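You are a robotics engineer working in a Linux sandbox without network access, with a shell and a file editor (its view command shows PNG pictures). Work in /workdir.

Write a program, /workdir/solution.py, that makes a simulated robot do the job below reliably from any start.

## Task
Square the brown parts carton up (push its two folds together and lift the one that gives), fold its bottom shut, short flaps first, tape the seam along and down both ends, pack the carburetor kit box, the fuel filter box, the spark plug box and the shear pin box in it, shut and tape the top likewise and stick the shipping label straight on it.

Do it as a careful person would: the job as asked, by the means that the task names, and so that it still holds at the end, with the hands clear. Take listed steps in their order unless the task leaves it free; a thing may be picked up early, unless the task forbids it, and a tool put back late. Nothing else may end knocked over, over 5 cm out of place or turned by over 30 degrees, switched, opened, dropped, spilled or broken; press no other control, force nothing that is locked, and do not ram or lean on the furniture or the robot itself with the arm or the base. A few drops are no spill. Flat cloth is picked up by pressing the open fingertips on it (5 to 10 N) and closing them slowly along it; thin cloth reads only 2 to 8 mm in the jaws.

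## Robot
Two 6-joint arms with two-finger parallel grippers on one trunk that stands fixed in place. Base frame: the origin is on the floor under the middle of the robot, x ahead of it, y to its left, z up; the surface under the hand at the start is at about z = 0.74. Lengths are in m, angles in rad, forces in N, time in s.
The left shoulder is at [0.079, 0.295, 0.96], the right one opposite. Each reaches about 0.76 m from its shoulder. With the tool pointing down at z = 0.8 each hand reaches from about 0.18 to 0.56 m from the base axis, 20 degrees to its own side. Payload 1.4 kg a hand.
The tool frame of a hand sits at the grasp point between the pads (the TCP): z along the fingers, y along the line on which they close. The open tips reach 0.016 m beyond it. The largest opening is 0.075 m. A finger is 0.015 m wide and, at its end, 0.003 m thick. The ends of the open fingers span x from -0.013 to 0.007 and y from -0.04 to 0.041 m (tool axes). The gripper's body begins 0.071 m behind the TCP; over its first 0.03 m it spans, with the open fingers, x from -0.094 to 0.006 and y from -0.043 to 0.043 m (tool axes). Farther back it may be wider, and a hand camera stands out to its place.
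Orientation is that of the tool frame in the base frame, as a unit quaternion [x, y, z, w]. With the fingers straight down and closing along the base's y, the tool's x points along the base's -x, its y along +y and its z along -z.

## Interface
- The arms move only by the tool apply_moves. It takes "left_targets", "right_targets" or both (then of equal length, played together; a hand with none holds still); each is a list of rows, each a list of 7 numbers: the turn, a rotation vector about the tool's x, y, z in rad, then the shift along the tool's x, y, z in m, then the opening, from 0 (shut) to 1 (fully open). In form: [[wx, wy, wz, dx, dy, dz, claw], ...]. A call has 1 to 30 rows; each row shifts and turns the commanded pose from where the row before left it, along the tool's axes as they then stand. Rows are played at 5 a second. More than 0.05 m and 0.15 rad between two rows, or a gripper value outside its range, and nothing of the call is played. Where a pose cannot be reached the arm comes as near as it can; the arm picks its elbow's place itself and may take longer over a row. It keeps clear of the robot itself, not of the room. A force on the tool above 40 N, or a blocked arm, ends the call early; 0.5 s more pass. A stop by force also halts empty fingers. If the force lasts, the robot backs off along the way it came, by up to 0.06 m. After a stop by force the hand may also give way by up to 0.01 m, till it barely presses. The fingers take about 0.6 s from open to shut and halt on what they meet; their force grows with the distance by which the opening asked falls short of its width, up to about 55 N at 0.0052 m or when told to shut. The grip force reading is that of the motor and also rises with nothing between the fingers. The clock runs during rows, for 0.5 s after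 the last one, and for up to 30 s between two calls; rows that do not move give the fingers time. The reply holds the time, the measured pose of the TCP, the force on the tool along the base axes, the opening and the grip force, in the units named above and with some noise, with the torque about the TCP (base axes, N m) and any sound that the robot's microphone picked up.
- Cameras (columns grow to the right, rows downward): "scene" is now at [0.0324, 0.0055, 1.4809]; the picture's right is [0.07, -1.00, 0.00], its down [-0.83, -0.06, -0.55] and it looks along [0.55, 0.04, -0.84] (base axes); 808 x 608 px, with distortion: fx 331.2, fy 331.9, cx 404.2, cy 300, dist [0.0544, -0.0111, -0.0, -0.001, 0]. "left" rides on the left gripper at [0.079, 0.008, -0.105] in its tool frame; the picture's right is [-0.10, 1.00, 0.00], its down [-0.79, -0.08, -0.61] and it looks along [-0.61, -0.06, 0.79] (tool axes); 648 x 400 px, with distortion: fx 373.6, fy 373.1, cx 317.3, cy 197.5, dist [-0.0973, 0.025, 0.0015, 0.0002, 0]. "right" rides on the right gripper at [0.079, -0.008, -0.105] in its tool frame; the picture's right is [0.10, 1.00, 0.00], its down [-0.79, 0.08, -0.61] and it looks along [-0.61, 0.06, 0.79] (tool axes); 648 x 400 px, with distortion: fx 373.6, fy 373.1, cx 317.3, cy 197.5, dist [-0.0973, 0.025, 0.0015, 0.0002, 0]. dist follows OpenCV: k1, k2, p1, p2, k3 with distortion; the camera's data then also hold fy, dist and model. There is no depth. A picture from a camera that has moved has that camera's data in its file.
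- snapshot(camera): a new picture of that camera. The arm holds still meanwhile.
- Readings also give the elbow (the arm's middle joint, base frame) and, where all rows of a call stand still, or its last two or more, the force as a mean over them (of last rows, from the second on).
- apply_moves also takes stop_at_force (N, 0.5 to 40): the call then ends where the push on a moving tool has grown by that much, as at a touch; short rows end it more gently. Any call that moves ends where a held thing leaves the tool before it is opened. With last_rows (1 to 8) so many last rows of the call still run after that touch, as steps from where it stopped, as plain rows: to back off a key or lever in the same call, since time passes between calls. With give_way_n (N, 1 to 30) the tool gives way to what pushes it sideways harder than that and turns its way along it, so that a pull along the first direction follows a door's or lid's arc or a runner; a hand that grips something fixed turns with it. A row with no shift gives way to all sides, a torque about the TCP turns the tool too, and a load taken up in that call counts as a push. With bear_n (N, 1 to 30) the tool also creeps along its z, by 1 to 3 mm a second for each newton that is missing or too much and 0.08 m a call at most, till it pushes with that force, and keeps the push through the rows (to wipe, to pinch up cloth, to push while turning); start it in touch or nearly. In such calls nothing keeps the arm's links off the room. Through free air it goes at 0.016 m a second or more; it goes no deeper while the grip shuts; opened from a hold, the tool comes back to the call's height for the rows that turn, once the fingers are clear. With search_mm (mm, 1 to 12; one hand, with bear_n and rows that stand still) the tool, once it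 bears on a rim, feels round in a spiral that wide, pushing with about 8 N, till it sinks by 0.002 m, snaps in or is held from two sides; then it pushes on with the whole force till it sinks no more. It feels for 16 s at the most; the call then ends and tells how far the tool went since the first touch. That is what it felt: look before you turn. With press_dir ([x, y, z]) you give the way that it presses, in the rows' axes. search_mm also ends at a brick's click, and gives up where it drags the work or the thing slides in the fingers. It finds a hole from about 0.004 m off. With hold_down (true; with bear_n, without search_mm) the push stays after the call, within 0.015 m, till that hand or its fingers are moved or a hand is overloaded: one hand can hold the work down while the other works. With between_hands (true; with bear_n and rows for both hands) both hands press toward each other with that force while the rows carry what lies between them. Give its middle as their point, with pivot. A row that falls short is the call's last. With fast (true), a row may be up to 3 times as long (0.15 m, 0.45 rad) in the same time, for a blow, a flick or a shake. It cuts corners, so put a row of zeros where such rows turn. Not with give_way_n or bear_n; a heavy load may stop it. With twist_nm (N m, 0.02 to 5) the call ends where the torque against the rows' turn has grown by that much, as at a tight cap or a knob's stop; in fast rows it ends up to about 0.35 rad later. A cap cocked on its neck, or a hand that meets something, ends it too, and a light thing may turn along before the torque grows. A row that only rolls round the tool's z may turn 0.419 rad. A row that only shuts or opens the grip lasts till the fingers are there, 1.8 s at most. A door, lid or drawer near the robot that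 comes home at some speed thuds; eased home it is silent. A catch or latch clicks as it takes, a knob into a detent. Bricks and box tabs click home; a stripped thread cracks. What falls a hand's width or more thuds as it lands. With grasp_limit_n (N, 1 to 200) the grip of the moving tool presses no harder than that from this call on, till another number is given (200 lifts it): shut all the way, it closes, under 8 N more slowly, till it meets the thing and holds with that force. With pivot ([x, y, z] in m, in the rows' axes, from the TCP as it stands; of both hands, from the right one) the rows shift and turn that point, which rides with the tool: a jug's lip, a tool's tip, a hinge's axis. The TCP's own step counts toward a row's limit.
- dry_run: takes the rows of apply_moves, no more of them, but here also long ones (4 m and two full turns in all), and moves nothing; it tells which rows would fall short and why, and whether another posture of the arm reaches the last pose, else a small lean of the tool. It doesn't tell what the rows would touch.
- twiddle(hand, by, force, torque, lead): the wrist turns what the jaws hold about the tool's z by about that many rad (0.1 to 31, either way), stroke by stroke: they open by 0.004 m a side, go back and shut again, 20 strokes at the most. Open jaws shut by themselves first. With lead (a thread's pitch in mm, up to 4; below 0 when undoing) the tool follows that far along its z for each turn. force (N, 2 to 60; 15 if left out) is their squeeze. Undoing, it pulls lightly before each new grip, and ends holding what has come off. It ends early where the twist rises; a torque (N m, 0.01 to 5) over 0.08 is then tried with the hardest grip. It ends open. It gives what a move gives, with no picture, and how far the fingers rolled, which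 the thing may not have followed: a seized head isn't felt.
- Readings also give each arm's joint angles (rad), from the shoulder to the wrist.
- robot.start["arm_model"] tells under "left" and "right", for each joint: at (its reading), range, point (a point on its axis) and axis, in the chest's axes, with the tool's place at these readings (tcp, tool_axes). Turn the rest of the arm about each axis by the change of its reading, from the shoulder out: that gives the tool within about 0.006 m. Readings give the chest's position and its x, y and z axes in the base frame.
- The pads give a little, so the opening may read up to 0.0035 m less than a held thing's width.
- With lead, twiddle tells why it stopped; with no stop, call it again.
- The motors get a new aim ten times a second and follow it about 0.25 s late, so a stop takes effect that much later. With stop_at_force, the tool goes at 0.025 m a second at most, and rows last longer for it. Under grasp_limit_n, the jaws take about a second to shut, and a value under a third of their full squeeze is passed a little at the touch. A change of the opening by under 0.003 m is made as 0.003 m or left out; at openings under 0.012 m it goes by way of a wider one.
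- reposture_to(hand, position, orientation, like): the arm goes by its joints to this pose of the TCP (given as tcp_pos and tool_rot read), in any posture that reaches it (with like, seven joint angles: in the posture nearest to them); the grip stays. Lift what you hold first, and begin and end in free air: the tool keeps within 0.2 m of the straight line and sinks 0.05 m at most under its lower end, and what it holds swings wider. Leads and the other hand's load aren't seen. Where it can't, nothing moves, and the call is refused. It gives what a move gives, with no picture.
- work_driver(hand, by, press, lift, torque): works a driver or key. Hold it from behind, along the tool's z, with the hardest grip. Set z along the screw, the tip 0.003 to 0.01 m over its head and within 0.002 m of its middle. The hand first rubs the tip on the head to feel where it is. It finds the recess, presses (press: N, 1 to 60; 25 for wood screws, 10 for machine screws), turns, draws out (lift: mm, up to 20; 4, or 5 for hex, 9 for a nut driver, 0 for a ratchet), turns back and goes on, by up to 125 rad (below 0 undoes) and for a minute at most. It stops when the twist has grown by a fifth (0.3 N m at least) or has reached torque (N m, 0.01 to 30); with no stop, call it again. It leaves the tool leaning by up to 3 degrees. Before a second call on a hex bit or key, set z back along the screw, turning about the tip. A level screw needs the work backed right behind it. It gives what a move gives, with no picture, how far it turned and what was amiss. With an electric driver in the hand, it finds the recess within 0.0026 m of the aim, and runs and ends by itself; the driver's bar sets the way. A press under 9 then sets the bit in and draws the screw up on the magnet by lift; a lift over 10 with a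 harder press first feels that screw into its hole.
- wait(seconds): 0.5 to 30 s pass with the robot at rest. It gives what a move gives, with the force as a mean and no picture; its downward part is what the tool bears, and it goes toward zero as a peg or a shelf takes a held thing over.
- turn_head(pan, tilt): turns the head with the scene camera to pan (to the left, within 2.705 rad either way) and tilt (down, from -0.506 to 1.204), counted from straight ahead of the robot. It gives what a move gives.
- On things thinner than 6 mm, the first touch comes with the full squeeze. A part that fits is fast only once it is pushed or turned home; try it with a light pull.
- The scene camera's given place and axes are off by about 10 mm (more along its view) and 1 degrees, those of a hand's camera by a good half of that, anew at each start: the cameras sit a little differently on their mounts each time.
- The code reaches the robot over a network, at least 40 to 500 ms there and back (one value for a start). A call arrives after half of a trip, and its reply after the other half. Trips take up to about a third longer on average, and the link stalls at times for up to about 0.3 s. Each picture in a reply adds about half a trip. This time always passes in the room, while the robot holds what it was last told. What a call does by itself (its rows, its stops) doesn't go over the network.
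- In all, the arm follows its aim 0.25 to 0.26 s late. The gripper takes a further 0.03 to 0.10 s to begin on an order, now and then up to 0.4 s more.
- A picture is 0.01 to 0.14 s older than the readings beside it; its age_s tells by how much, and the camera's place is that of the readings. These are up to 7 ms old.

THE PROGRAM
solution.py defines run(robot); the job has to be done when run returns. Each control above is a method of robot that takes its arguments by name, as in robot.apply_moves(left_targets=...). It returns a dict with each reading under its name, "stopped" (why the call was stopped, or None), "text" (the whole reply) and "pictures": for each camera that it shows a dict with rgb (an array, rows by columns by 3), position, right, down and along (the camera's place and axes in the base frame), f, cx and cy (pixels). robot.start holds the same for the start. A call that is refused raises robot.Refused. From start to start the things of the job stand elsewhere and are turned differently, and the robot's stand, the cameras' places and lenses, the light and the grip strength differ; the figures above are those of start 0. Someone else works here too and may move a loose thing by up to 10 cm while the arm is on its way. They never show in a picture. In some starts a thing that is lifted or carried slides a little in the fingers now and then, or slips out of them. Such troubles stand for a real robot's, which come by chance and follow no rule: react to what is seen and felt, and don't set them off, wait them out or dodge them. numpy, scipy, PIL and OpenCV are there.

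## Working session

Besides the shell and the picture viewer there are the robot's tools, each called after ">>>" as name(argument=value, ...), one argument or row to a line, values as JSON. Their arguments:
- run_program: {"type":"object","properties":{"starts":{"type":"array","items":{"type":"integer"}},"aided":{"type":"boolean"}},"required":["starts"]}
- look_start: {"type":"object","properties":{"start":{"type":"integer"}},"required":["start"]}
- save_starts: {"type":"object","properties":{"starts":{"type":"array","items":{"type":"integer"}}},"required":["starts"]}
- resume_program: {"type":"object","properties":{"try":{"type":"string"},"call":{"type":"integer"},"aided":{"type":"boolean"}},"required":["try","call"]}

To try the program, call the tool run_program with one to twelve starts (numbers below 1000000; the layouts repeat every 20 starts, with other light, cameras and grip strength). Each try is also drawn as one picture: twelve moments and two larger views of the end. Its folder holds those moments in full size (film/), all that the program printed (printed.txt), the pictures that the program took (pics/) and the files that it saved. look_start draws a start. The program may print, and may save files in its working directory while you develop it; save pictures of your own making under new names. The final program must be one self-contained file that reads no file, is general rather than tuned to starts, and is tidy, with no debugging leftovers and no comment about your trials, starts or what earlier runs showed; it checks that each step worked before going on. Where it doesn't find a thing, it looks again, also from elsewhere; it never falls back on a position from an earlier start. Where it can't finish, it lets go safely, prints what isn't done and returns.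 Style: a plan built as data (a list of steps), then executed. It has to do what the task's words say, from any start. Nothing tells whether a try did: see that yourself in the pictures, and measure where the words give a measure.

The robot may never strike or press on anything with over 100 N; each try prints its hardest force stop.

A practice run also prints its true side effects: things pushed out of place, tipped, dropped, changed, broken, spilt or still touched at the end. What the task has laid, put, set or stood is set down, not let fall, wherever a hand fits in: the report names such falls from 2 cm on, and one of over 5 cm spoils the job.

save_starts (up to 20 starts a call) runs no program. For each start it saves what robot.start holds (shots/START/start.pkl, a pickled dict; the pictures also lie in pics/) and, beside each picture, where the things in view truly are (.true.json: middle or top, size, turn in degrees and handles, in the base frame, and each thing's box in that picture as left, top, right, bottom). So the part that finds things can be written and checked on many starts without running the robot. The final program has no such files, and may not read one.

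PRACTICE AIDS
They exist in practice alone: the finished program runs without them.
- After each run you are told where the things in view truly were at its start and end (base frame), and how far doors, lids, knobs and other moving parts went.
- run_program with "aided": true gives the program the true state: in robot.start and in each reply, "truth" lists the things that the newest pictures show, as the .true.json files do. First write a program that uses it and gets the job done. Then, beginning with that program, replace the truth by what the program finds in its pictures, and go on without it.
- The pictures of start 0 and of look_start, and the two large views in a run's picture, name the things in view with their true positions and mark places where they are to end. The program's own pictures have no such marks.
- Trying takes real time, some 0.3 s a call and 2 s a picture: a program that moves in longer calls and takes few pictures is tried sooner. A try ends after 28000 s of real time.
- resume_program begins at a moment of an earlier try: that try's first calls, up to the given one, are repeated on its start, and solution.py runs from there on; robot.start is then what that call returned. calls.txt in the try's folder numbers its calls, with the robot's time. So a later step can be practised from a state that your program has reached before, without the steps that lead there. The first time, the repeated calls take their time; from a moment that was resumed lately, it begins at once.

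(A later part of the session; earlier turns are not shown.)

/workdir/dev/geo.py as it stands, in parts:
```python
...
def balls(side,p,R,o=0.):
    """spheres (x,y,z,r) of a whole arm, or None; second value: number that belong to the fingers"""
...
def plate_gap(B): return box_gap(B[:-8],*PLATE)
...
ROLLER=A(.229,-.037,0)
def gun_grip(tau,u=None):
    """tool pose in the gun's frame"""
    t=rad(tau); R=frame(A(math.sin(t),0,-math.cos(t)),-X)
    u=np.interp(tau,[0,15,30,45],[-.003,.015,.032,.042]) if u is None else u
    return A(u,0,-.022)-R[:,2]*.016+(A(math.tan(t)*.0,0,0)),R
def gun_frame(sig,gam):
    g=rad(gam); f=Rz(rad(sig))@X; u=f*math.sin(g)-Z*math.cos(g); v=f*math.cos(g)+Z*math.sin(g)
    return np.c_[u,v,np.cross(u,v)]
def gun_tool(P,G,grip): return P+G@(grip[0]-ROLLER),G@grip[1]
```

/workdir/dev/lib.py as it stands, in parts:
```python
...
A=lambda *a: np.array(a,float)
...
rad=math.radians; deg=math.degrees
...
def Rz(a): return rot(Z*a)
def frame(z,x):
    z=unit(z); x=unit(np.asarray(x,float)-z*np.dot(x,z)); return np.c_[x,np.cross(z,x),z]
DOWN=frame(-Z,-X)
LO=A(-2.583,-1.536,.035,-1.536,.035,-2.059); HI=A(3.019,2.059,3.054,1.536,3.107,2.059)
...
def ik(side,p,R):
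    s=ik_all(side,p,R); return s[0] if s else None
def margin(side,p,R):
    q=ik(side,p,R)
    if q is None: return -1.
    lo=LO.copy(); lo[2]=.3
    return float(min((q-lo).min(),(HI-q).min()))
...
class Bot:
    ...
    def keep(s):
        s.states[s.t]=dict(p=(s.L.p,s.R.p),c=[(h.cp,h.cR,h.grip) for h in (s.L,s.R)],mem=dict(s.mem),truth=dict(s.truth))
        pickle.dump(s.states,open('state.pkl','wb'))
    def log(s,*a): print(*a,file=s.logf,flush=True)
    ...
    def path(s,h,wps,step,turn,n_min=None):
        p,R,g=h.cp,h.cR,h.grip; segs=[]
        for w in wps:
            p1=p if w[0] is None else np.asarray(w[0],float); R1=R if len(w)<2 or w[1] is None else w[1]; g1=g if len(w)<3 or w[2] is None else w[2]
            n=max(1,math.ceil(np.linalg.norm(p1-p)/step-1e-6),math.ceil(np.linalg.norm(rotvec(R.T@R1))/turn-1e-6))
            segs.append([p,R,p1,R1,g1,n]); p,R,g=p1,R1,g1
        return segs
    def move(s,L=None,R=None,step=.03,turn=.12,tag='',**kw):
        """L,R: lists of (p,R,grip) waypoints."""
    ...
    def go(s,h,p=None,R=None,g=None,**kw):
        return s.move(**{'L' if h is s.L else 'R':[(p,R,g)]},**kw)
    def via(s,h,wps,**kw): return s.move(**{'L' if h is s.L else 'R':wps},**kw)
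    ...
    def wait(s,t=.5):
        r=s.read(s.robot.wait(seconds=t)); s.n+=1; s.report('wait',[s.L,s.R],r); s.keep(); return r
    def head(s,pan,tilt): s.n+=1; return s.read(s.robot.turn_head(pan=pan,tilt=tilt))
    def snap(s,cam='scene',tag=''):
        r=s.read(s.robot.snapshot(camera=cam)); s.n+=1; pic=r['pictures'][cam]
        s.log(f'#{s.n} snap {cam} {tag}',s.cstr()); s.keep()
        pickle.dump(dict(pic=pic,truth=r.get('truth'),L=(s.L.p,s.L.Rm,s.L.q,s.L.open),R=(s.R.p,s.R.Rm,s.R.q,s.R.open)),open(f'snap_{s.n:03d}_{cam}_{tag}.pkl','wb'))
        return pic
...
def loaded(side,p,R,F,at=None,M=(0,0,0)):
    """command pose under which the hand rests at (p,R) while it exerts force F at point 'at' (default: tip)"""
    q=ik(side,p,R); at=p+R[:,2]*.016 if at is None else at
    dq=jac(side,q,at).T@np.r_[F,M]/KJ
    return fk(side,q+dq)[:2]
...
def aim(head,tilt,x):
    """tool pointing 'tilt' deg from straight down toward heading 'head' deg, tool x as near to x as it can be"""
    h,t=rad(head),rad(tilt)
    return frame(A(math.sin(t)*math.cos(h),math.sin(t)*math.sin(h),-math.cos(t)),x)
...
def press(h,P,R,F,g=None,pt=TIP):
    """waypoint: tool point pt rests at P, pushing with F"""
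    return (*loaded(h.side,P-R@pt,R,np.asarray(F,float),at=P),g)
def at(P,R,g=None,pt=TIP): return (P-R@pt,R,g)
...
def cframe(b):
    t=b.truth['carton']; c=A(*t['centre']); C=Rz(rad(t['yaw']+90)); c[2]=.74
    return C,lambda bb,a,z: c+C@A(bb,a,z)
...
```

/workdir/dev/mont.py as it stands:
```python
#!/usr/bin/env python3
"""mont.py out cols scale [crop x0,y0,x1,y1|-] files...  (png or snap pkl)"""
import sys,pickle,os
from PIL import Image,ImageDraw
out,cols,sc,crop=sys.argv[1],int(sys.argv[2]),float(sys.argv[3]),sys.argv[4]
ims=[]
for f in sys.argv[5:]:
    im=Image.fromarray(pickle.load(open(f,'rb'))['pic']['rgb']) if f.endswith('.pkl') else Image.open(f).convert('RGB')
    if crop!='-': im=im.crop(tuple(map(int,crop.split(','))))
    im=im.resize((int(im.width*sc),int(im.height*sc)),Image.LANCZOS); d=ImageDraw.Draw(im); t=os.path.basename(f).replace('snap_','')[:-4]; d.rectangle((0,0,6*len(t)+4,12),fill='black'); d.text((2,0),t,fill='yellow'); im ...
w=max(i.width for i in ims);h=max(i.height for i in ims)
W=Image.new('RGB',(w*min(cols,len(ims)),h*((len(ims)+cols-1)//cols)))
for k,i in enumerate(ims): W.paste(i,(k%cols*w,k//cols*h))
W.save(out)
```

```bash
cd /workdir; cat > /tmp/t.py <<'E'
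import sys; sys.path.insert(0,'/workdir/dev')
from geo import *
for tau in (0,30,45):
  g=gun_grip(tau); print('tau',tau)
  for sig in range(-180,180,30):
    out=[]
    f=Rz(rad(sig))@X
    for top in (.921,.846):
     for s,dz,gam in ((.12,-.05,0),(.12,.012,5),(-.105,.012,20),(-.12,.0,55),(-.12,-.055,30)):
        out.append(max(margin(-1,*gun_tool(A(x,y,top+dz)+f*s,gun_frame(sig,gam),g)) for x in (.34,.38,.42,.46) for y in (-.2,-.1,0,.1)))
    print(sig,np.round(out,2))
p,R=gun_tool(A(.54,-.05,.87),gun_frame(0,0),gun_grip(30)); print(p,R,ik(-1,p,R))
E
python /tmp/t.py
```

```text
tau 0
-180 [-0.81 -1.   -1.   -1.   -1.   -0.56 -0.79 -1.   -1.   -1.  ]
-150 [-0.66 -0.96 -1.   -1.   -1.   -0.31 -0.63 -1.   -1.   -1.  ]
-120 [-0.66 -0.96 -0.73 -0.12 -0.56 -0.28 -0.62 -0.73 -0.12 -0.56]
-90 [-1.08 -1.   -0.73 -0.12 -0.56 -1.08 -1.   -0.73 -0.12 -0.56]
-60 [-1.08 -1.   -0.73 -0.12 -0.56 -1.08 -1.   -0.73 -0.12 -0.56]
-30 [-1.08 -1.   -0.73 -0.12 -0.56 -1.08 -1.   -0.73 -0.12 -0.56]
0 [-1.   -1.   -0.73 -0.12 -0.56 -1.   -1.   -0.6  -0.12 -0.14]
30 [-1.   -1.   -0.73 -0.12 -0.56 -1.   -1.   -0.69 -0.12 -0.33]
60 [-1.   -1.   -1.   -0.82 -0.87 -1.   -1.   -0.92 -0.58 -0.65]
90 [-1. -1. -1. -1. -1. -1. -1. -1. -1. -1.]
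120 [-1. -1. -1. -1. -1. -1. -1. -1. -1. -1.]
150 [-1.   -1.   -1.   -1.   -1.   -0.87 -1.   -1.   -1.   -1.  ]
tau 30
-180 [-0.6  -0.86 -1.   -1.   -1.   -0.32 -0.57 -1.   -1.   -1.  ]
-150 [ 0.03 -0.28 -1.   -1.   -1.    0.34  0.02 -1.   -1.   -1.  ]
-120 [ 0.34  0.17 -0.1  -1.   -0.34  0.46  0.29  0.14 -1.    0.03]
-90 [-0.3  -0.29 -0.19 -0.29 -0.11 -0.3  -0.29 -0.05 -0.06 -0.11]
-60 [-0.42 -0.42 -0.74 -0.59 -0.75 -0.42 -0.42 -0.74 -0.59 -0.75]
-30 [ 0.11  0.1  -0.35 -0.21 -0.36  0.11  0.1  -0.35 -0.21 -0.36]
0 [0.29 0.18 0.2  0.19 0.32 0.31 0.31 0.31 0.27 0.42]
30 [-1.   -1.    0.44  0.45  0.47 -1.   -1.    0.48  0.45  0.47]
60 [-1.   -1.   -0.68 -0.4  -0.27 -1.   -1.   -0.34 -0.11  0.  ]
90 [-1.   -1.   -1.   -1.   -1.   -1.   -1.   -1.   -0.92 -0.81]
120 [-1. -1. -1. -1. -1. -1. -1. -1. -1. -1.]
150 [-0.85 -1.   -1.   -1.   -1.   -0.58 -0.82 -1.   -1.   -1.  ]
tau 45
-180 [-0.46 -0.76 -1.   -1.   -1.   -0.18 -0.45 -1.   -1.   -1.  ]
-150 [ 0.08 -0.25 -1.   -1.   -1.    0.38  0.05 -1.   -1.   -1.  ]
-120 [ 0.27  0.04 -0.55 -1.   -1.    0.44  0.24 -0.11 -1.   -0.27]
-90 [-0.2  -0.18 -0.18 -1.   -0.1  -0.2  -0.18 -0.05 -0.47  0.04]
-60 [-0.32 -0.34 -0.55 -0.2  -0.46 -0.32 -0.34 -0.49 -0.2  -0.46]
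-30 [ 0.14  0.13 -0.34 -0.33 -0.43  0.14  0.13 -0.34 -0.33 -0.43]
0 [ 0.08 -0.    0.17  0.31  0.48  0.29  0.28  0.42  0.27  0.52]
30 [-1.   -1.    0.38  0.48  0.57 -1.   -1.    0.5   0.44  0.65]
60 [-1.   -1.   -0.38 -0.01  0.07 -1.   -1.   -0.04  0.3   0.36]
90 [-1.   -1.   -1.   -0.96 -0.88 -1.   -1.   -0.88 -0.65 -0.53]
120 [-1.   -1.   -1.   -1.   -1.   -0.71 -1.   -1.   -1.   -1.  ]
150 [-0.7  -1.   -1.   -1.   -1.   -0.4  -0.66 -1.   -1.   -1.  ]
[ 0.577  -0.0419  1.075 ] [[ 0.     1.     0.   ]
 [ 0.5    0.     0.866]
 [ 0.866  0.    -0.5  ]] None
```

```bash
cd /workdir; cat > /tmp/t.py <<'E'
import sys; sys.path.insert(0,'/workdir/dev')
from geo import *
for tau in (20,30,45,60):
  g=gun_grip(tau); best=[]
  for sig in range(-10,41,5):
   for x in (.32,.35,.38,.41,.44):
    for y in np.arange(-.2,.11,.03):
        f=Rz(rad(sig))@X; m=9; pl=9; ms=[]
        for top in (.921,.846):
            for s,dz,gam in ((.12,-.05,10),(.12,.012,15),(-.105,.012,30),(-.12,.0,55),(-.12,-.055,55),(-.12,-.055,30)):
                p,R=gun_tool(A(x,y,top+dz)+f*s,gun_frame(sig,gam),g); ms.append(margin(-1,p,R)); m=min(ms)
                if m<0: break
                pl=min(pl,plate_gap(balls(-1,p,R,.022)[0]))
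            if m<0: break
        if m>0: best.append((round(m,2),sig,x,round(float(y),2),round(pl*1e3),int(np.argmin(ms))))
  print(tau,len(best))
  for x in sorted({b[2] for b in best}): print('   ',sorted([b for b in best if b[2]==x and b[4]>20],reverse=True)[:4])
E
python /tmp/t.py
```

```text
20 0
30 0
45 0
60 0
```

```bash
cd /workdir; cat > /tmp/t.py <<'E'
import sys; sys.path.insert(0,'/workdir/dev')
from geo import *
for tau,sig,x,y in ((30,10,.38,-.1),(45,10,.38,-.1),(45,10,.38,0),(45,-10,.35,0),(60,10,.35,-.1)):
    g=gun_grip(tau); f=Rz(rad(sig))@X; print(tau,sig,x,y)
    for top in (.921,):
        for s,dz,gam in ((.12,-.05,10),(.12,.012,15),(-.105,.012,30),(-.12,.0,55),(-.12,-.055,55),(-.12,-.055,30)):
            p,R=gun_tool(A(x,y,top+dz)+f*s,gun_frame(sig,gam),g); q=ik(-1,p,R); print('  ',p.round(3),None if q is None else np.degrees(q).round(0),(p-R@A(.044,0,.1663)).round(3))
print(np.degrees(LO),np.degrees(HI))
E
python /tmp/t.py
```

```text
30 10 0.38 -0.1
   [ 0.498 -0.071  1.079] [ 8. 45. 47. 82. 30. 86.] [ 0.519 -0.236  1.124]
   [ 0.48  -0.074  1.141] [ 8. 41. 39. 88. 30. 86.] [ 0.497 -0.24   1.184]
   [ 0.206 -0.122  1.129] [  4. -32. 123.  69.  27.  78.] [ 0.212 -0.29   1.168]
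   [ 0.116 -0.138  1.069] [-10. -62. 147.  77.  18.  50.] [ 0.108 -0.308  1.095]
   [ 0.116 -0.138  1.014] [-10. -67. 160.  68.  18.  50.] [ 0.108 -0.308  1.04 ]
   [ 0.191 -0.125  1.062] [  3. -37. 141.  58.  27.  77.] [ 0.198 -0.292  1.101]
45 10 0.38 -0.1
   [ 0.498 -0.068  1.073] [10. 45. 40. 85. 45. 91.] [ 0.509 -0.217  1.158]
   [ 0.481 -0.071  1.134] [10. 43. 29. 93. 45. 91.] [ 0.485 -0.222  1.218]
   [ 0.209 -0.119  1.123] [ 11. -37. 120.  66.  46.  92.] [ 0.192 -0.273  1.198]
   [ 0.121 -0.135  1.065] [ 21. -83. 148.  55.  54.  98.] [ 0.077 -0.294  1.115]
   [ 0.121 -0.135  1.01 ] [ 21. -94. 160.  55.  54.  98.] [ 0.077 -0.294  1.06 ]
   [ 0.194 -0.122  1.056] [ 12. -45. 138.  56.  46.  92.] [ 0.177 -0.276  1.131]
45 10 0.38 0
   [0.498 0.032 1.073] [ 22.  53.  26.  80.  48. 106.] [ 0.509 -0.117  1.158]
   [0.481 0.029 1.134] None [ 0.485 -0.122  1.218]
   [ 0.209 -0.019  1.123] [ 44. -31. 121.  42.  67. 122.] [ 0.192 -0.173  1.198]
   [ 0.121 -0.035  1.065] [ 81. -59. 151.  23. 108. 125.] [ 0.077 -0.194  1.115]
   [ 0.121 -0.035  1.01 ] [ 81. -61. 164.  12. 108. 125.] [ 0.077 -0.194  1.06 ]
   [ 0.194 -0.022  1.056] [ 47. -37. 139.  29.  69. 124.] [ 0.177 -0.176  1.131]
45 -10 0.35 0
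   [ 0.472 -0.011  1.073] [ 21.  19.  83.  44.  57. 128.] [ 0.431 -0.154  1.158]
   [ 0.455 -0.008  1.134] [ 23.  15.  75.  52.  61. 128.] [ 0.407 -0.15   1.218]
   [0.182 0.04  1.123] [ 75. -26. 119.  37. 107. 154.] [ 0.114 -0.099  1.198]
   [0.095 0.056 1.065] [105. -20. 133.  23. 146. 157.] [-0.001 -0.078  1.115]
   [0.095 0.056 1.01 ] [105. -16. 143.   9. 146. 157.] [-0.001 -0.078  1.06 ]
   [0.168 0.043 1.056] [ 79. -27. 134.  23. 110. 157.] [ 0.099 -0.096  1.131]
60 10 0.35 -0.1
   [ 0.467 -0.065  1.075] [15. 35. 48. 84. 61. 96.] [ 0.467 -0.188  1.195]
   [ 0.45  -0.068  1.137] [16. 33. 36. 93. 62. 96.] [ 0.44  -0.193  1.254]
   [ 0.177 -0.116  1.125] [ 35. -44. 114.  71.  74. 112.] [ 0.138 -0.246  1.231]
   [ 0.088 -0.132  1.067] [ 147.  -44.  135.  109.  148. -137.] [ 0.011 -0.269  1.137]
   [ 0.088 -0.132  1.012] [ 147.  -45.  148.   98.  148. -137.] [ 0.011 -0.269  1.082]
   [ 0.162 -0.119  1.058] [ 39. -54. 133.  62.  77. 116.] [ 0.123 -0.249  1.164]
[-147.995   -88.0063    2.0054  -88.0063    2.0054 -117.972 ] [172.976  117.972  174.9813  88.0063 178.018  117.972 ]
```

```bash
cd /workdir; cat >> dev/geo.py <<'E'
def gun_grip2(tau,u=.05):
    t=rad(tau); R=frame(A(math.sin(t),0,-math.cos(t)),X)
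    return A(u,0,-.022)-R[:,2]*.016,R
E
cat > /tmp/t.py <<'E'
import sys; sys.path.insert(0,'/workdir/dev')
from geo import *
for tau in (0,15,30):
  g=gun_grip2(tau); best=[]
  for sig in range(-90,11,10):
   for x in (.33,.37,.41,.45):
    for y in np.arange(-.2,.11,.05):
        f=Rz(rad(sig))@X; m=9; pl=9; ms=[]
        for top in (.921,.846):
            for s,dz,gam in ((.12,-.05,5),(.12,.012,10),(-.105,.012,30),(-.12,.0,55),(-.12,-.055,55),(-.12,-.055,30)):
                p,R=gun_tool(A(x,y,top+dz)+f*s,gun_frame(sig,gam),g); ms.append(margin(-1,p,R)); m=min(ms)
                if m<0: break
                pl=min(pl,plate_gap(balls(-1,p,R,.022)[0]))
            if m<0: break
        if m>0: best.append((round(m,2),sig,x,round(float(y),2),round(pl*1e3),int(np.argmin(ms))))
  print(tau,len(best))
  for s in sorted({b[1] for b in best}): print('   ',sorted([b for b in best if b[1]==s and b[4]>20],reverse=True)[:4])
E
python /tmp/t.py
```

```text
0 138
    [(0.35, -90, 0.45, -0.05, 105, 6), (0.29, -90, 0.45, -0.1, 103, 6), (0.27, -90, 0.45, -0.2, 99, 6), (0.26, -90, 0.45, -0.15, 101, 6)]
    [(0.38, -80, 0.45, -0.0, 80, 6), (0.37, -80, 0.45, -0.05, 79, 6), (0.37, -80, 0.45, -0.1, 78, 6), (0.36, -80, 0.45, -0.15, 76, 6)]
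    [(0.43, -70, 0.45, 0.05, 66, 6), (0.4, -70, 0.45, -0.0, 66, 6), (0.39, -70, 0.45, -0.05, 65, 6), (0.39, -70, 0.41, 0.05, 63, 6)]
    [(0.5, -60, 0.45, 0.1, 63, 6), (0.46, -60, 0.45, 0.05, 63, 6), (0.45, -60, 0.41, 0.1, 51, 6), (0.44, -60, 0.45, -0.0, 63, 6)]
    [(0.55, -50, 0.45, 0.1, 62, 6), (0.49, -50, 0.45, 0.05, 62, 10), (0.49, -50, 0.41, 0.1, 38, 6), (0.45, -50, 0.41, 0.05, 38, 6)]
    [(0.47, -40, 0.45, 0.1, 47, 10), (0.46, -40, 0.41, 0.1, 32, 10), (0.33, -40, 0.45, 0.05, 47, 10), (0.32, -40, 0.41, 0.05, 32, 10)]
    [(0.31, -30, 0.45, 0.1, 41, 10), (0.3, -30, 0.41, 0.1, 31, 10), (0.18, -30, 0.45, 0.05, 41, 10), (0.17, -30, 0.41, 0.05, 31, 10)]
    [(0.17, -20, 0.45, 0.1, 39, 10), (0.15, -20, 0.41, 0.1, 36, 10), (0.04, -20, 0.45, 0.05, 39, 10), (0.02, -20, 0.41, 0.05, 36, 10)]
    [(0.04, -10, 0.45, 0.1, 39, 10), (0.02, -10, 0.41, 0.1, 38, 10)]
15 184
    [(0.31, -90, 0.45, -0.2, 146, 3), (0.27, -90, 0.45, -0.15, 146, 3), (0.25, -90, 0.41, -0.2, 108, 3), (0.21, -90, 0.41, -0.15, 108, 3)]
    [(0.41, -80, 0.45, -0.2, 114, 3), (0.37, -80, 0.45, -0.15, 114, 3), (0.33, -80, 0.45, -0.1, 114, 3), (0.33, -80, 0.41, -0.2, 78, 3)]
    [(0.51, -70, 0.45, -0.2, 88, 3), (0.47, -70, 0.45, -0.15, 88, 3), (0.44, -70, 0.45, -0.1, 88, 3), (0.42, -70, 0.41, -0.2, 54, 3)]
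    [(0.58, -60, 0.45, -0.15, 68, 3), (0.55, -60, 0.45, -0.1, 68, 3), (0.52, -60, 0.45, -0.05, 68, 3), (0.5, -60, 0.45, -0.0, 68, 3)]
    [(0.65, -50, 0.45, -0.05, 55, 3), (0.63, -50, 0.45, -0.0, 55, 3), (0.61, -50, 0.45, 0.05, 55, 3), (0.59, -50, 0.45, -0.1, 55, 10)]
    [(0.75, -40, 0.45, 0.05, 48, 3), (0.74, -40, 0.45, 0.1, 48, 3), (0.67, -40, 0.41, 0.05, 28, 3), (0.66, -40, 0.41, 0.1, 28, 3)]
    [(0.72, -30, 0.41, 0.1, 28, 10), (0.72, -30, 0.37, 0.1, 27, 3), (0.7, -30, 0.45, 0.1, 47, 10), (0.63, -30, 0.37, 0.05, 27, 10)]
    [(0.6, -20, 0.33, 0.1, 27, 10), (0.57, -20, 0.37, 0.1, 27, 10), (0.55, -20, 0.41, 0.1, 29, 10), (0.54, -20, 0.45, 0.1, 51, 10)]
    [(0.45, -10, 0.33, 0.1, 27, 10), (0.42, -10, 0.37, 0.1, 27, 10), (0.41, -10, 0.41, 0.1, 34, 10), (0.37, -10, 0.33, 0.05, 27, 10)]
    [(0.32, 0, 0.33, 0.1, 27, 10), (0.3, 0, 0.37, 0.1, 28, 10), (0.15, 0, 0.33, 0.05, 27, 10), (0.14, 0, 0.41, 0.05, 46, 10)]
    [(0.12, 10, 0.33, 0.1, 27, 10)]
30 148
    [(0.32, -80, 0.45, -0.2, 113, 3), (0.28, -80, 0.41, -0.2, 81, 3), (0.2, -80, 0.37, -0.2, 58, 3)]
    [(0.38, -70, 0.45, -0.2, 86, 3), (0.35, -70, 0.45, -0.15, 86, 3), (0.32, -70, 0.45, -0.1, 86, 3), (0.32, -70, 0.41, -0.2, 61, 3)]
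    [(0.46, -60, 0.45, -0.2, 67, 3), (0.43, -60, 0.45, -0.15, 67, 3), (0.41, -60, 0.45, -0.1, 67, 3), (0.39, -60, 0.45, -0.05, 67, 3)]
    [(0.55, -50, 0.45, -0.2, 57, 3), (0.52, -50, 0.45, -0.15, 57, 3), (0.49, -50, 0.45, -0.1, 57, 3), (0.48, -50, 0.45, -0.05, 57, 3)]
    [(0.6, -40, 0.45, -0.1, 53, 3), (0.58, -40, 0.45, -0.05, 53, 3), (0.57, -40, 0.45, -0.0, 53, 3), (0.56, -40, 0.45, 0.05, 53, 3)]
    [(0.67, -30, 0.45, -0.05, 53, 1), (0.61, -30, 0.41, 0.05, 51, 3), (0.6, -30, 0.41, -0.0, 51, 3), (0.6, -30, 0.41, -0.05, 51, 3)]
    [(0.64, -20, 0.37, 0.05, 51, 3), (0.62, -20, 0.41, -0.0, 51, 10), (0.62, -20, 0.37, -0.0, 51, 3), (0.59, -20, 0.37, 0.1, 51, 1)]
    [(0.63, -10, 0.33, 0.05, 51, 10), (0.61, -10, 0.33, 0.1, 51, 1), (0.5, -10, 0.37, 0.05, 51, 1), (0.45, -10, 0.33, -0.0, 51, 10)]
    [(0.36, 0, 0.33, 0.05, 51, 10), (0.2, 0, 0.33, -0.0, 51, 10), (0.16, 0, 0.33, 0.1, 51, 1), (0.14, 0, 0.37, -0.0, 51, 10)]
```

```bash
cd /workdir
cat > solution.py <<'E'
import sys; sys.path.insert(0,'/workdir/dev')
from geo import *
def gun(b):
    t=b.truth['red tape gun']; G=Rz(rad(t['yaw'])); return A(*t['handles'][0]),G
def run(robot):
    b=Bot(robot); L,R=b.L,b.R
    C,W=cframe(b)
    b.move(L=[(A(.35,.25,.95),DOWN,0)],R=[(A(.30,-.12,.95),DOWN,1)]); b.head(-.6,1.0); b.snap('scene')
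    if 'red tape gun' not in b.truth:
        b.go(R,A(.3,-.42,.95),DOWN); b.snap('right')
    o,G=gun(b); b.log(b.truth['red tape gun'])
    gp,gR=gun_grip(0); P=o+G@gp; RG=G@gR
    b.via(R,[(P+Z*.12,RG,.8),(P+Z*.04,RG,.8)]); b.snap('right')
    b.via(R,[(P,RG,.8),(P,RG,.8)],step=.012); b.via(R,[(P,RG,0)]*3,tag='grip'); b.snap('right')
    b.via(R,[(P+Z*.04,RG,0)],step=.012,tag='lift'); b.wait(1)
    c=o+G@A(.1244,.024,0); c2=A(min(c[0],.42),c[1],c[2]); G2=Rz(rad(-90)); o2=c2-G2@A(.1244,.024,0)
    b.via(R,[((o+o2)/2+Z*.04,Rz(rad(-45))@gR,0),(o2+G2@gp+Z*.04,G2@gR,0)],tag='turn')
    b.via(R,[(o2+G2@gp,G2@gR,0)],step=.008,tag='set'); b.via(R,[(None,None,.8)]*3+[(o2+G2@gp+Z*.12,G2@gR,.8)])
    b.via(R,[(A(.3,-.15,.93),DOWN,.8)]); b.snap('scene'); b.log(b.truth['red tape gun'],o2)
    b.mem['gun']=(o2,G2); b.keep()
E
```

```text
(no output)
```

>>> resume_program(
  try="018_start8",
  call=5,
  aided=true,
)

```text
start 8: the program ran to its end; ended at 33 s after 15 calls; force stops 0; side effects: none; picture: runs/028_start8/film.png
truly, at the start (base frame, m): brown parts carton middle [0.43, 0.015, 0.742], turned -90.0 degrees; carburetor kit box middle [0.516, 0.378, 0.757], turned -5.0 degrees; brown parts carton inside top [0.383, 0.015, 0.818], turned -90.0 degrees; fuel filter box middle [0.53, 0.284, 0.761], turned -42.0 degrees; spark plug box middle [0.313, 0.286, 0.753], turned 172.0 degrees; shear pin box middle [0.327, 0.404, 0.755], turned -26.0 degrees; shipping label middle [0.6, -0.305, 0.815], turned -90.0 degrees; brown parts carton back bottom flap middle [0.339, -0.135, 0.751], turned to 0.0 degrees (shut 90.0, open 0.0); brown parts carton front bottom flap middle [0.339, 0.015, 0.742], turned to 0.0 degrees (shut 90.0, open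 0.0); brown parts carton left bottom flap middle [0.343, 0.045, 0.748], turned to 0.0 degrees (shut 90.0, open 0.0); brown parts carton back wall middle [0.43, -0.135, 0.751], turned to 178.0 degrees (shut 90.0, open 0.0); brown parts carton left wall middle [0.43, 0.045, 0.748], turned to 2.0 degrees (shut 90.0, open 0.0); brown parts carton left top flap middle [0.517, 0.045, 0.748], turned to 0.0 degrees (shut 90.0, open 0.0); brown parts carton back top flap middle [0.521, -0.135, 0.751], turned to 0.0 degrees (shut 90.0, open 0.0); brown parts carton front top flap middle [0.521, 0.015, 0.742], turned to 0.0 degrees (shut 90.0, open 0.0)
truly, at the end (base frame, m): brown parts carton middle [0.43, 0.076, 0.742], turned -90.0 degrees; carburetor kit box middle [0.516, 0.378, 0.757], turned -5.0 degrees; brown parts carton inside top [0.383, 0.075, 0.818], turned -90.0 degrees; fuel filter box middle [0.53, 0.284, 0.761], turned -42.0 degrees; spark plug box middle [0.313, 0.286, 0.753], turned 172.0 degrees; shear pin box middle [0.327, 0.404, 0.755], turned -26.0 degrees; shipping label middle [0.6, -0.305, 0.815], turned -90.0 degrees; brown parts carton back bottom flap middle [0.339, -0.075, 0.751], turned to 0.0 degrees (shut 90.0, open 0.0); brown parts carton back wall middle [0.431, -0.074, 0.751], turned to 178.0 degrees (shut 90.0, open 0.0); brown parts carton left bottom flap middle [0.343, 0.106, 0.748], turned to 0.0 degrees (shut 90.0, open 0.0); brown parts carton left wall middle [0.43, 0.106, 0.748], turned to 2.0 degrees (shut 90.0, open 0.0); brown parts carton front bottom flap middle [0.339, 0.075, 0.742], turned to 0.0 degrees (shut 90.0, open 0.0); brown parts carton back top flap middle [0.522, -0.074, 0.751], turned to 0.0 degrees (shut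 90.0, open 0.0); brown parts carton left top flap middle [0.518, 0.106, 0.748], turned to 0.0 degrees (shut 90.0, open 0.0); brown parts carton front top flap middle [0.522, 0.076, 0.742], turned to 0.0 degrees (shut 90.0, open 0.0); red tape gun middle [0.417, -0.397, 0.769], turned -89.0 degrees
truly, parts that move: brown parts carton back bottom flap turns from 90 (shut) to 0 (open) degrees: 0 at the start, 0 to 0 on the way, 0 at the end; brown parts carton front bottom flap turns from 90 (shut) to 0 (open) degrees: 0 at the start, 0 to 0 on the way, 0 at the end; brown parts carton left bottom flap turns from 90 (shut) to 0 (open) degrees: 0 at the start, 0 to 0 on the way, 0 at the end; brown parts carton back wall turns from 90 (shut) to 0 (open) degrees: 178 at the start, 178 to 178 on the way, 178 at the end; brown parts carton left wall turns from 90 (shut) to 0 (open) degrees: 2 at the start, 2 to 2 on the way, 2 at the end; brown parts carton left top flap turns from 90 (shut) to 0 (open) degrees: 0 at the start, 0 to 0 on the way, 0 at the end; brown parts carton back top flap turns from 90 (shut) to 0 (open) degrees: 0 at the start, 0 to 0 on the way, 0 at the end; brown parts carton front top flap turns from 90 (shut) to 0 (open) degrees: 0 at the start, 0 to 0 on the way, 0 at the end
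```

```bash
cd /workdir; d=$(dev/last); cat $d/log.txt; ls $d/pics/*.png; cat $d/calls.txt | cut -c1-80 | tail -2; python dev/mont.py pics/a.png 2 .8 - $(ls $d/pics/*.png | tail -4)
```

```text
resumed /workdir/runs/018_start8/state.pkl 8.1 8.2 0.0008
#1  L 353,249,946 e3,-1,-4 F5,-1,2 o0 R 304,-121,947 e4,-1,-3 F5,2,1 o74   | C[430,76,742]y-90t0 lw2.0
#3 snap scene  C[430,76,742]y-90t0 lw2.0
{'name': 'red tape gun', 'centre': [0.439, -0.441, 0.769], 'size': [0.307, 0.125, 0.058], 'yaw': 2.0, 'tilt': 0, 'foot_top_z': [0.74, 0.798], 'handles': [[0.346, -0.462, 0.769]]}
#4  R 345,-465,806 e2,-3,3 F0,0,3 o60   | C[430,76,742]y-90t0 lw2.0
#5 snap right  C[430,76,742]y-90t0 lw2.0 rw2.0
#6  R 345,-465,766 e2,-3,3 F-1,0,2 o60   | C[430,76,742]y-90t0 lw2.0 rw2.0
#7 grip R 346,-466,766 e3,-4,3 F-1,1,2 o22   | C[430,76,742]y-90t0 lw2.0 rw2.0
#8 snap right  C[430,76,742]y-90t0 lw2.0
#9 lift R 328,-457,790 e-15,5,-13 F0,-1,-7 o22   | C[430,76,742]y-90t0 lw2.0
#10 wait L 352,250,946 e3,-1,-4 F3,-1,0 o0 R 329,-457,791 e-14,5,-12 F0,0,-5 o22   | C[430,76,742]y-90t0 lw2.0
#11 turn R 386,-303,792 e-10,3,-11 F5,-2,-6 o22   | C[430,76,742]y-90t0 lw2.0
#12 set R 396,-310,769 e0,-4,6 F-3,1,4 o22   | C[430,76,742]y-90t0 lw2.0
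#13  R 392,-308,877 e-4,-2,-6 F-1,0,-2 o60   | C[430,76,742]y-90t0 lw2.0
#14  R 298,-151,927 e-2,-1,-3 F0,0,-2 o60   | C[430,76,742]y-90t0 lw2.0
#15 snap scene  C[430,76,742]y-90t0 lw2.0
{'name': 'red tape gun', 'centre': [0.417, -0.397, 0.769], 'size': [0.307, 0.125, 0.058], 'yaw': -89.0, 'tilt': 0, 'foot_top_z': [0.74, 0.798], 'handles': [[0.398, -0.303, 0.769]]} [ 0.396  -0.3093  0.769 ]
/workdir/runs/028_start8/pics/006_scene.png
/workdir/runs/028_start8/pics/009_scene.png
/workdir/runs/028_start8/pics/011_right.png
/workdir/runs/028_start8/pics/015_right.png
/workdir/runs/028_start8/pics/024_scene.png
19 32.6 s apply_moves
20 32.7 s snapshot
```

View /workdir/pics/a.png

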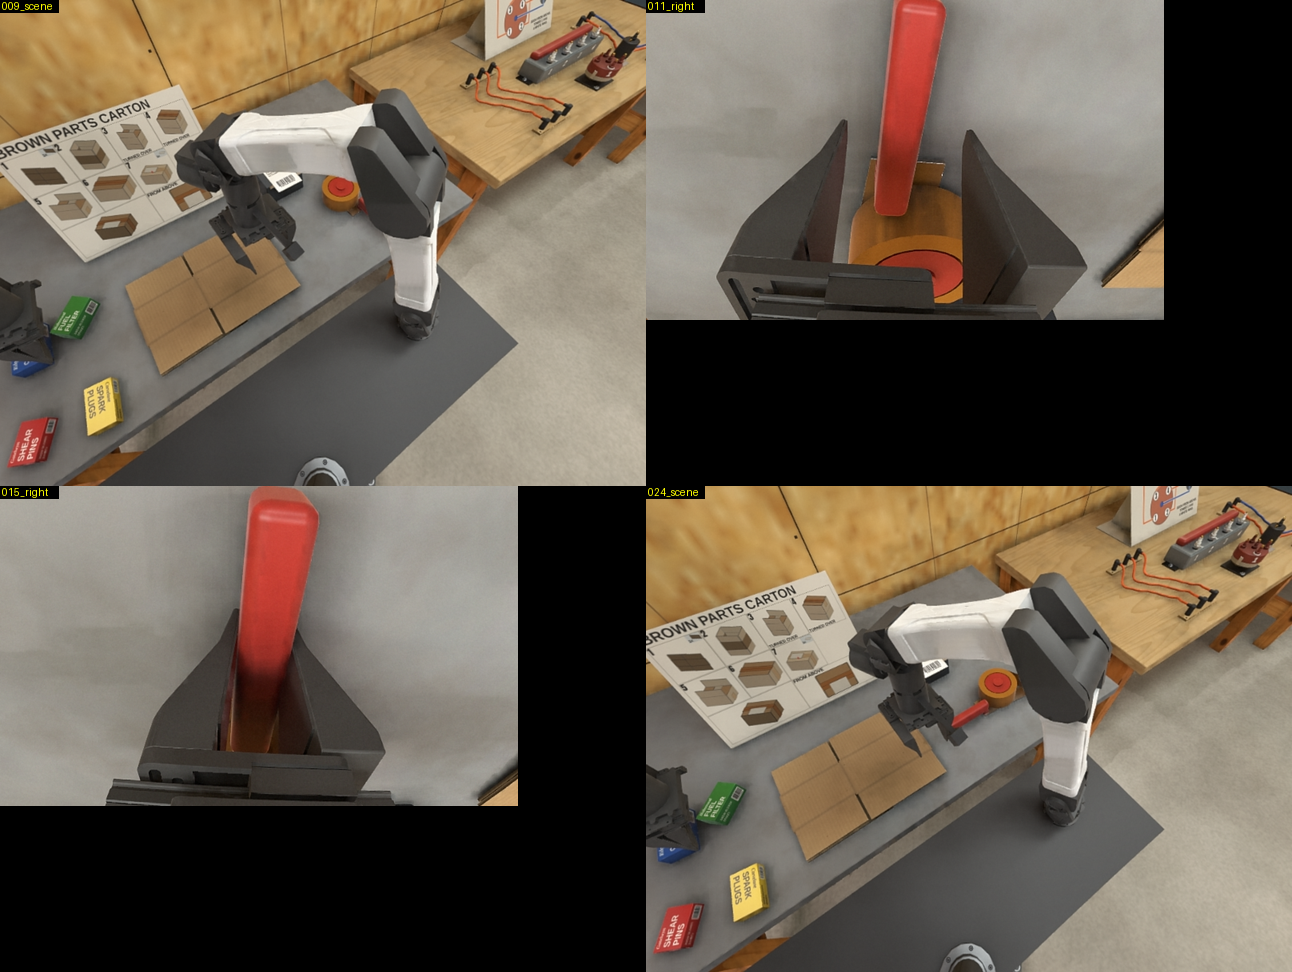

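```bash
cd /workdir; cat >> dev/geo.py <<'E'
GCOM=A(.11,.01,0); GW=4.5
def gun_wp(P,G,grip,F=(0,0,0),w=GW):
    p,R=gun_tool(P,G,grip); com=P+G@(GCOM-ROLLER)
    return (*loaded(-1,p,R,np.asarray(F,float)+Z*w,at=P,M=np.cross(com-P,Z*w)),0)
def gun_now(h,grip):
    G=h.Rm@grip[1].T; return h.p-G@(grip[0]-ROLLER),G
E
cat > solution.py <<'E'
import sys; sys.path.insert(0,'/workdir/dev')
from geo import *
def run(robot):
    b=Bot(robot); L,R=b.L,b.R
    C,W=cframe(b); t=b.truth['red tape gun']; G=Rz(rad(t['yaw'])); o=A(*t['handles'][0])
    g=gun_grip2(20); P=o+G@g[0]; RG=G@g[1]; b.head(0,1.0)
    b.via(R,[(P-RG[:,2]*.1,RG,.8),(P-RG[:,2]*.04,RG,.8)]); b.snap('right')
    b.via(R,[(P,RG,.8),(P,RG,.8)],step=.012); b.via(R,[(P,RG,0)]*3,tag='grip'); b.snap('right')
    P0=o+G@ROLLER
    def rep():
        P,G=gun_now(R,g); b.log('    roller',(P*1e3).round(),'u',G[:,0].round(2),'w',G[:,2].round(2))
    b.via(R,[gun_wp(P0+Z*.02,G,g),gun_wp(P0+Z*.08,G,g)],step=.015,tag='lift'); rep(); b.snap('scene'); b.log(b.truth['red tape gun'])
    f=Rz(rad(-30))@X; S=W(.07,-.2,.011+.012)
    b.via(R,[gun_wp(A(.42,-.4,.92),gun_frame(-90,70),g),gun_wp(A(.45,-.25,.86),gun_frame(-60,30),g),gun_wp(S+Z*.04,gun_frame(-30,20),g)],tag='up'); rep()
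    RL=aim(-90,40,-X); PL=W(.07,-.02,.012)
    b.via(L,[at(PL+A(0,.1,.1),RL),at(PL+Z*.02,RL)]); b.via(L,[at(PL,RL),press(L,PL,RL,(0,0,-18))],step=.01)
    b.snap('scene'); b.log(b.truth['red tape gun'])
    G=gun_frame(-30,20)
    b.via(R,[gun_wp(S,G,g),gun_wp(S,G,g,(0,0,-8))],step=.008,tag='touch'); rep(); b.snap('scene')
    for k in (.03,.06,.09,.13):
        b.via(R,[gun_wp(S-f*k,G,g,A(0,0,-8)-f*2)],step=.01,tag='pull'); rep()
    b.snap('scene')
    E=S-f*.13
    for gam in (0,-20,-35,-50,-60):
        b.via(R,[gun_wp(E,gun_frame(-30,gam),g,A(0,0,-5))],step=.015,tag=f'cut{gam}'); rep()
    b.snap('scene')
    b.via(R,[gun_wp(E+Z*.06,gun_frame(-30,-50),g)],step=.01,tag='off'); rep(); b.snap('scene')
E
```

```text
(no output)
```

>>> resume_program(
  try="028_start8",
  call=20,
  aided=true,
)

```text
start 8: the program ran to its end; ended at 77 s after 27 calls; force stops 0; side effects: parcel left top is still touched; parcel gun is still touched; picture: runs/029_start8/film.png
truly, at the start (base frame, m): brown parts carton middle [0.43, 0.015, 0.742], turned -90.0 degrees; carburetor kit box middle [0.516, 0.378, 0.757], turned -5.0 degrees; brown parts carton inside top [0.383, 0.015, 0.818], turned -90.0 degrees; fuel filter box middle [0.53, 0.284, 0.761], turned -42.0 degrees; spark plug box middle [0.313, 0.286, 0.753], turned 172.0 degrees; shear pin box middle [0.327, 0.404, 0.755], turned -26.0 degrees; shipping label middle [0.6, -0.305, 0.815], turned -90.0 degrees; brown parts carton back bottom flap middle [0.339, -0.135, 0.751], turned to 0.0 degrees (shut 90.0, open 0.0); brown parts carton front bottom flap middle [0.339, 0.015, 0.742], turned to 0.0 degrees (shut 90.0, open 0.0); brown parts carton left bottom flap middle [0.343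, 0.045, 0.748], turned to 0.0 degrees (shut 90.0, open 0.0); brown parts carton back wall middle [0.43, -0.135, 0.751], turned to 178.0 degrees (shut 90.0, open 0.0); brown parts carton left wall middle [0.43, 0.045, 0.748], turned to 2.0 degrees (shut 90.0, open 0.0); brown parts carton left top flap middle [0.517, 0.045, 0.748], turned to 0.0 degrees (shut 90.0, open 0.0); brown parts carton back top flap middle [0.521, -0.135, 0.751], turned to 0.0 degrees (shut 90.0, open 0.0); brown parts carton front top flap middle [0.521, 0.015, 0.742], turned to 0.0 degrees (shut 90.0, open 0.0)
truly, at the end (base frame, m): brown parts carton middle [0.431, 0.076, 0.742], turned -90.0 degrees; carburetor kit box middle [0.516, 0.378, 0.757], turned -5.0 degrees; brown parts carton inside top [0.383, 0.075, 0.818], turned -90.0 degrees; fuel filter box middle [0.53, 0.284, 0.761], turned -42.0 degrees; spark plug box middle [0.313, 0.286, 0.753], turned 172.0 degrees; shear pin box middle [0.327, 0.404, 0.755], turned -26.0 degrees; shipping label middle [0.6, -0.305, 0.815], turned -90.0 degrees; brown parts carton front top flap middle [0.522, 0.076, 0.742], turned to 0.0 degrees (shut 90.0, open 0.0); brown parts carton left top flap middle [0.518, 0.106, 0.748], turned to 0.4 degrees (shut 90.0, open 0.0); brown parts carton left wall middle [0.43, 0.106, 0.748], turned to 2.0 degrees (shut 90.0, open 0.0); red tape gun middle [0.503, -0.142, 0.86], turned 155.0 degrees; brown parts carton back top flap middle [0.522, -0.074, 0.751], turned to 0.4 degrees (shut 90.0, open 0.0); brown parts carton back wall middle [0.431, -0.074, 0.751], turned to 178.0 degrees (shut 90.0, open 0.0); brown parts carton left bottom flap middle [0.343, 0.106, 0.748], turned to 0.0 degrees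 (shut 90.0, open 0.0); brown parts carton front bottom flap middle [0.339, 0.075, 0.742], turned to 0.0 degrees (shut 90.0, open 0.0); brown parts carton back bottom flap middle [0.339, -0.074, 0.751], turned to 0.0 degrees (shut 90.0, open 0.0)
truly, parts that move: brown parts carton back bottom flap turns from 90 (shut) to 0 (open) degrees: 0 at the start, 0 to 0 on the way, 0 at the end; brown parts carton front bottom flap turns from 90 (shut) to 0 (open) degrees: 0 at the start, 0 to 0 on the way, 0 at the end; brown parts carton left bottom flap turns from 90 (shut) to 0 (open) degrees: 0 at the start, 0 to 0 on the way, 0 at the end; brown parts carton back wall turns from 90 (shut) to 0 (open) degrees: 178 at the start, 178 to 178 on the way, 178 at the end; brown parts carton left wall turns from 90 (shut) to 0 (open) degrees: 2 at the start, 2 to 2 on the way, 2 at the end; brown parts carton left top flap turns from 90 (shut) to 0 (open) degrees: 0 at the start, 0 to 0.4 on the way, 0.4 at the end; brown parts carton back top flap turns from 90 (shut) to 0 (open) degrees: 0 at the start, 0 to 0.5 on the way, 0.4 at the end; brown parts carton front top flap turns from 90 (shut) to 0 (open) degrees: 0 at the start, 0 to 0.1 on the way, 0 at the end
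```

```bash
cd /workdir; d=$(dev/last); cat $d/log.txt; ls $d/pics/*.png; cat $d/calls.txt | cut -c1-80 | tail -2; python dev/mont.py pics/a.png 3 1.3 250,80,680,420 $(ls $d/pics/*scene.png | tail -6)
```

```text
resumed /workdir/runs/028_start8/state.pkl 32.6 32.7 0.0005
#2  R 400,-332,802 e2,2,3 F2,0,1 o60   | C[430,76,742]y-90t0 lw2.0
#3 snap right  C[430,76,742]y-90t0 lw2.0
#4  R 401,-345,765 e3,3,3 F0,1,2 o60   | C[430,76,742]y-90t0 lw2.0
#5 grip R 400,-346,764 e1,2,2 F-3,0,2 o22   | C[430,76,742]y-90t0 lw2.0
#6 snap right  C[430,76,742]y-90t0 lw2.0
#7 lift R 396,-348,838 e-9,9,-20 F0,1,-7 o22   | C[430,76,742]y-90t0 lw2.0
    roller [ 363. -533.  846.] u [ 0.02 -1.    0.  ] w [0.02 0.   1.  ]
#8 snap scene  C[430,76,742]y-90t0 lw2.0
{'name': 'red tape gun', 'centre': [0.419, -0.399, 0.841], 'size': [0.307, 0.125, 0.058], 'yaw': -86.0, 'tilt': 2, 'foot_top_z': [0.81, 0.873], 'handles': [[0.396, -0.307, 0.842]]}
#9 up R 476,-104,993 e-16,-5,-37 F-6,-1,-5 o22   | C[430,76,742]y-90t0 lw2.0
    roller [ 498. -123.  807.] u [ 0.3  -0.16 -0.94] w [-0.5  -0.86 -0.01]
#10  L 497,68,787 e-3,1,3 F-5,2,1 o0   | C[430,76,742]y-90t0 lw2.0
#11  L 498,69,767 e30,-38,83 F-1,0,20 o0   | C[430,76,742]y-90t0 lw2.0
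#12 snap scene  C[430,76,742]y-90t0 lw2.0
{'name': 'red tape gun', 'centre': [0.501, -0.135, 0.941], 'size': [0.307, 0.125, 0.058], 'yaw': -38.0, 'tilt': 87, 'foot_top_z': [0.774, 1.108], 'handles': [[0.461, -0.107, 1.023]]}
#13 touch R 481,-102,963 e17,7,43 F-3,0,3 o22   | C[430,76,742]y-90t0 lw2.0
    roller [ 510. -119.  778.] u [ 0.34 -0.16 -0.93] w [-0.49 -0.87 -0.03]
#14 snap scene  C[430,76,742]y-90t0 lw2.0
#15 pull R 456,-84,963 e32,4,53 F1,-2,6 o22   | C[430,76,742]y-90t0 lw2.0
    roller [485. -99. 778.] u [ 0.34 -0.14 -0.93] w [-0.48 -0.88 -0.04]
#16 pull R 428,-66,964 e30,8,54 F3,0,5 o22   | C[430,76,742]y-90t0 lw2.0
    roller [456. -79. 778.] u [ 0.33 -0.13 -0.93] w [-0.47 -0.88 -0.05]
#17 pull R 402,-52,965 e29,9,54 F4,1,5 o22   | C[430,76,742]y-90t0 lw2.0
    roller [430. -64. 779.] u [ 0.33 -0.12 -0.94] w [-0.47 -0.88 -0.05]
#18 pull R 368,-31,965 e27,11,52 F4,1,4 o22   | C[430,76,742]y-90t0 lw2.0
    roller [396. -43. 779.] u [ 0.33 -0.12 -0.94] w [-0.47 -0.88 -0.05]
#19 snap scene  C[430,76,742]y-90t0 lw2.0
#20 cut0 R 429,-67,968 e3,5,20 F-6,0,2 o22   | C[430,76,742]y-90t0 lw2.0
    roller [409. -50. 782.] u [ 0.09  0.03 -1.  ] w [-0.49 -0.87 -0.07]
#21 cut-20 R 483,-100,946 e-1,4,19 F-5,0,5 o22   | C[430,76,742]y-90t0 lw2.0
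    roller [407. -54. 780.] u [-0.22  0.19 -0.96] w [-0.49 -0.87 -0.06]
#22 cut-35 R 509,-119,908 e-11,4,12 F-5,1,3 o22   | C[430,76,742]y-90t0 lw2.0
    roller [389. -56. 777.] u [-0.49  0.3  -0.82] w [-0.49 -0.87 -0.03]
#23 cut-50 R 539,-132,888 e-8,6,33 F-4,1,8 o22   | C[430,76,742]y-90t0 lw2.0
    roller [398. -57. 789.] u [-0.62  0.38 -0.68] w [-0.47 -0.88 -0.07]
#24 cut-60 R 556,-140,877 e-2,4,52 F-2,0,12 o22   | C[430,75,744]y-90t1 lw2.0
    roller [401. -61. 804.] u [-0.71  0.43 -0.56] w [-0.46 -0.88 -0.09]
#25 snap scene  C[430,75,744]y-90t1 lw2.0
#26 off R 533,-137,911 e2,-4,-24 F3,0,-7 o22   | C[431,76,742]y-90t0 lw2.0
    roller [386. -61. 822.] u [-0.67  0.39 -0.64] w [-0.49 -0.87 -0.01]
#27 snap scene  C[431,76,742]y-90t0 lw2.0
/workdir/runs/029_start8/pics/026_scene.png
/workdir/runs/029_start8/pics/030_right.png
/workdir/runs/029_start8/pics/033_right.png
/workdir/runs/029_start8/pics/036_scene.png
/workdir/runs/029_start8/pics/042_scene.png
/workdir/runs/029_start8/pics/044_scene.png
/workdir/runs/029_start8/pics/050_scene.png
/workdir/runs/029_start8/pics/057_scene.png
/workdir/runs/029_start8/pics/059_scene.png
46 76.5 s apply_moves
47 76.5 s snapshot
```

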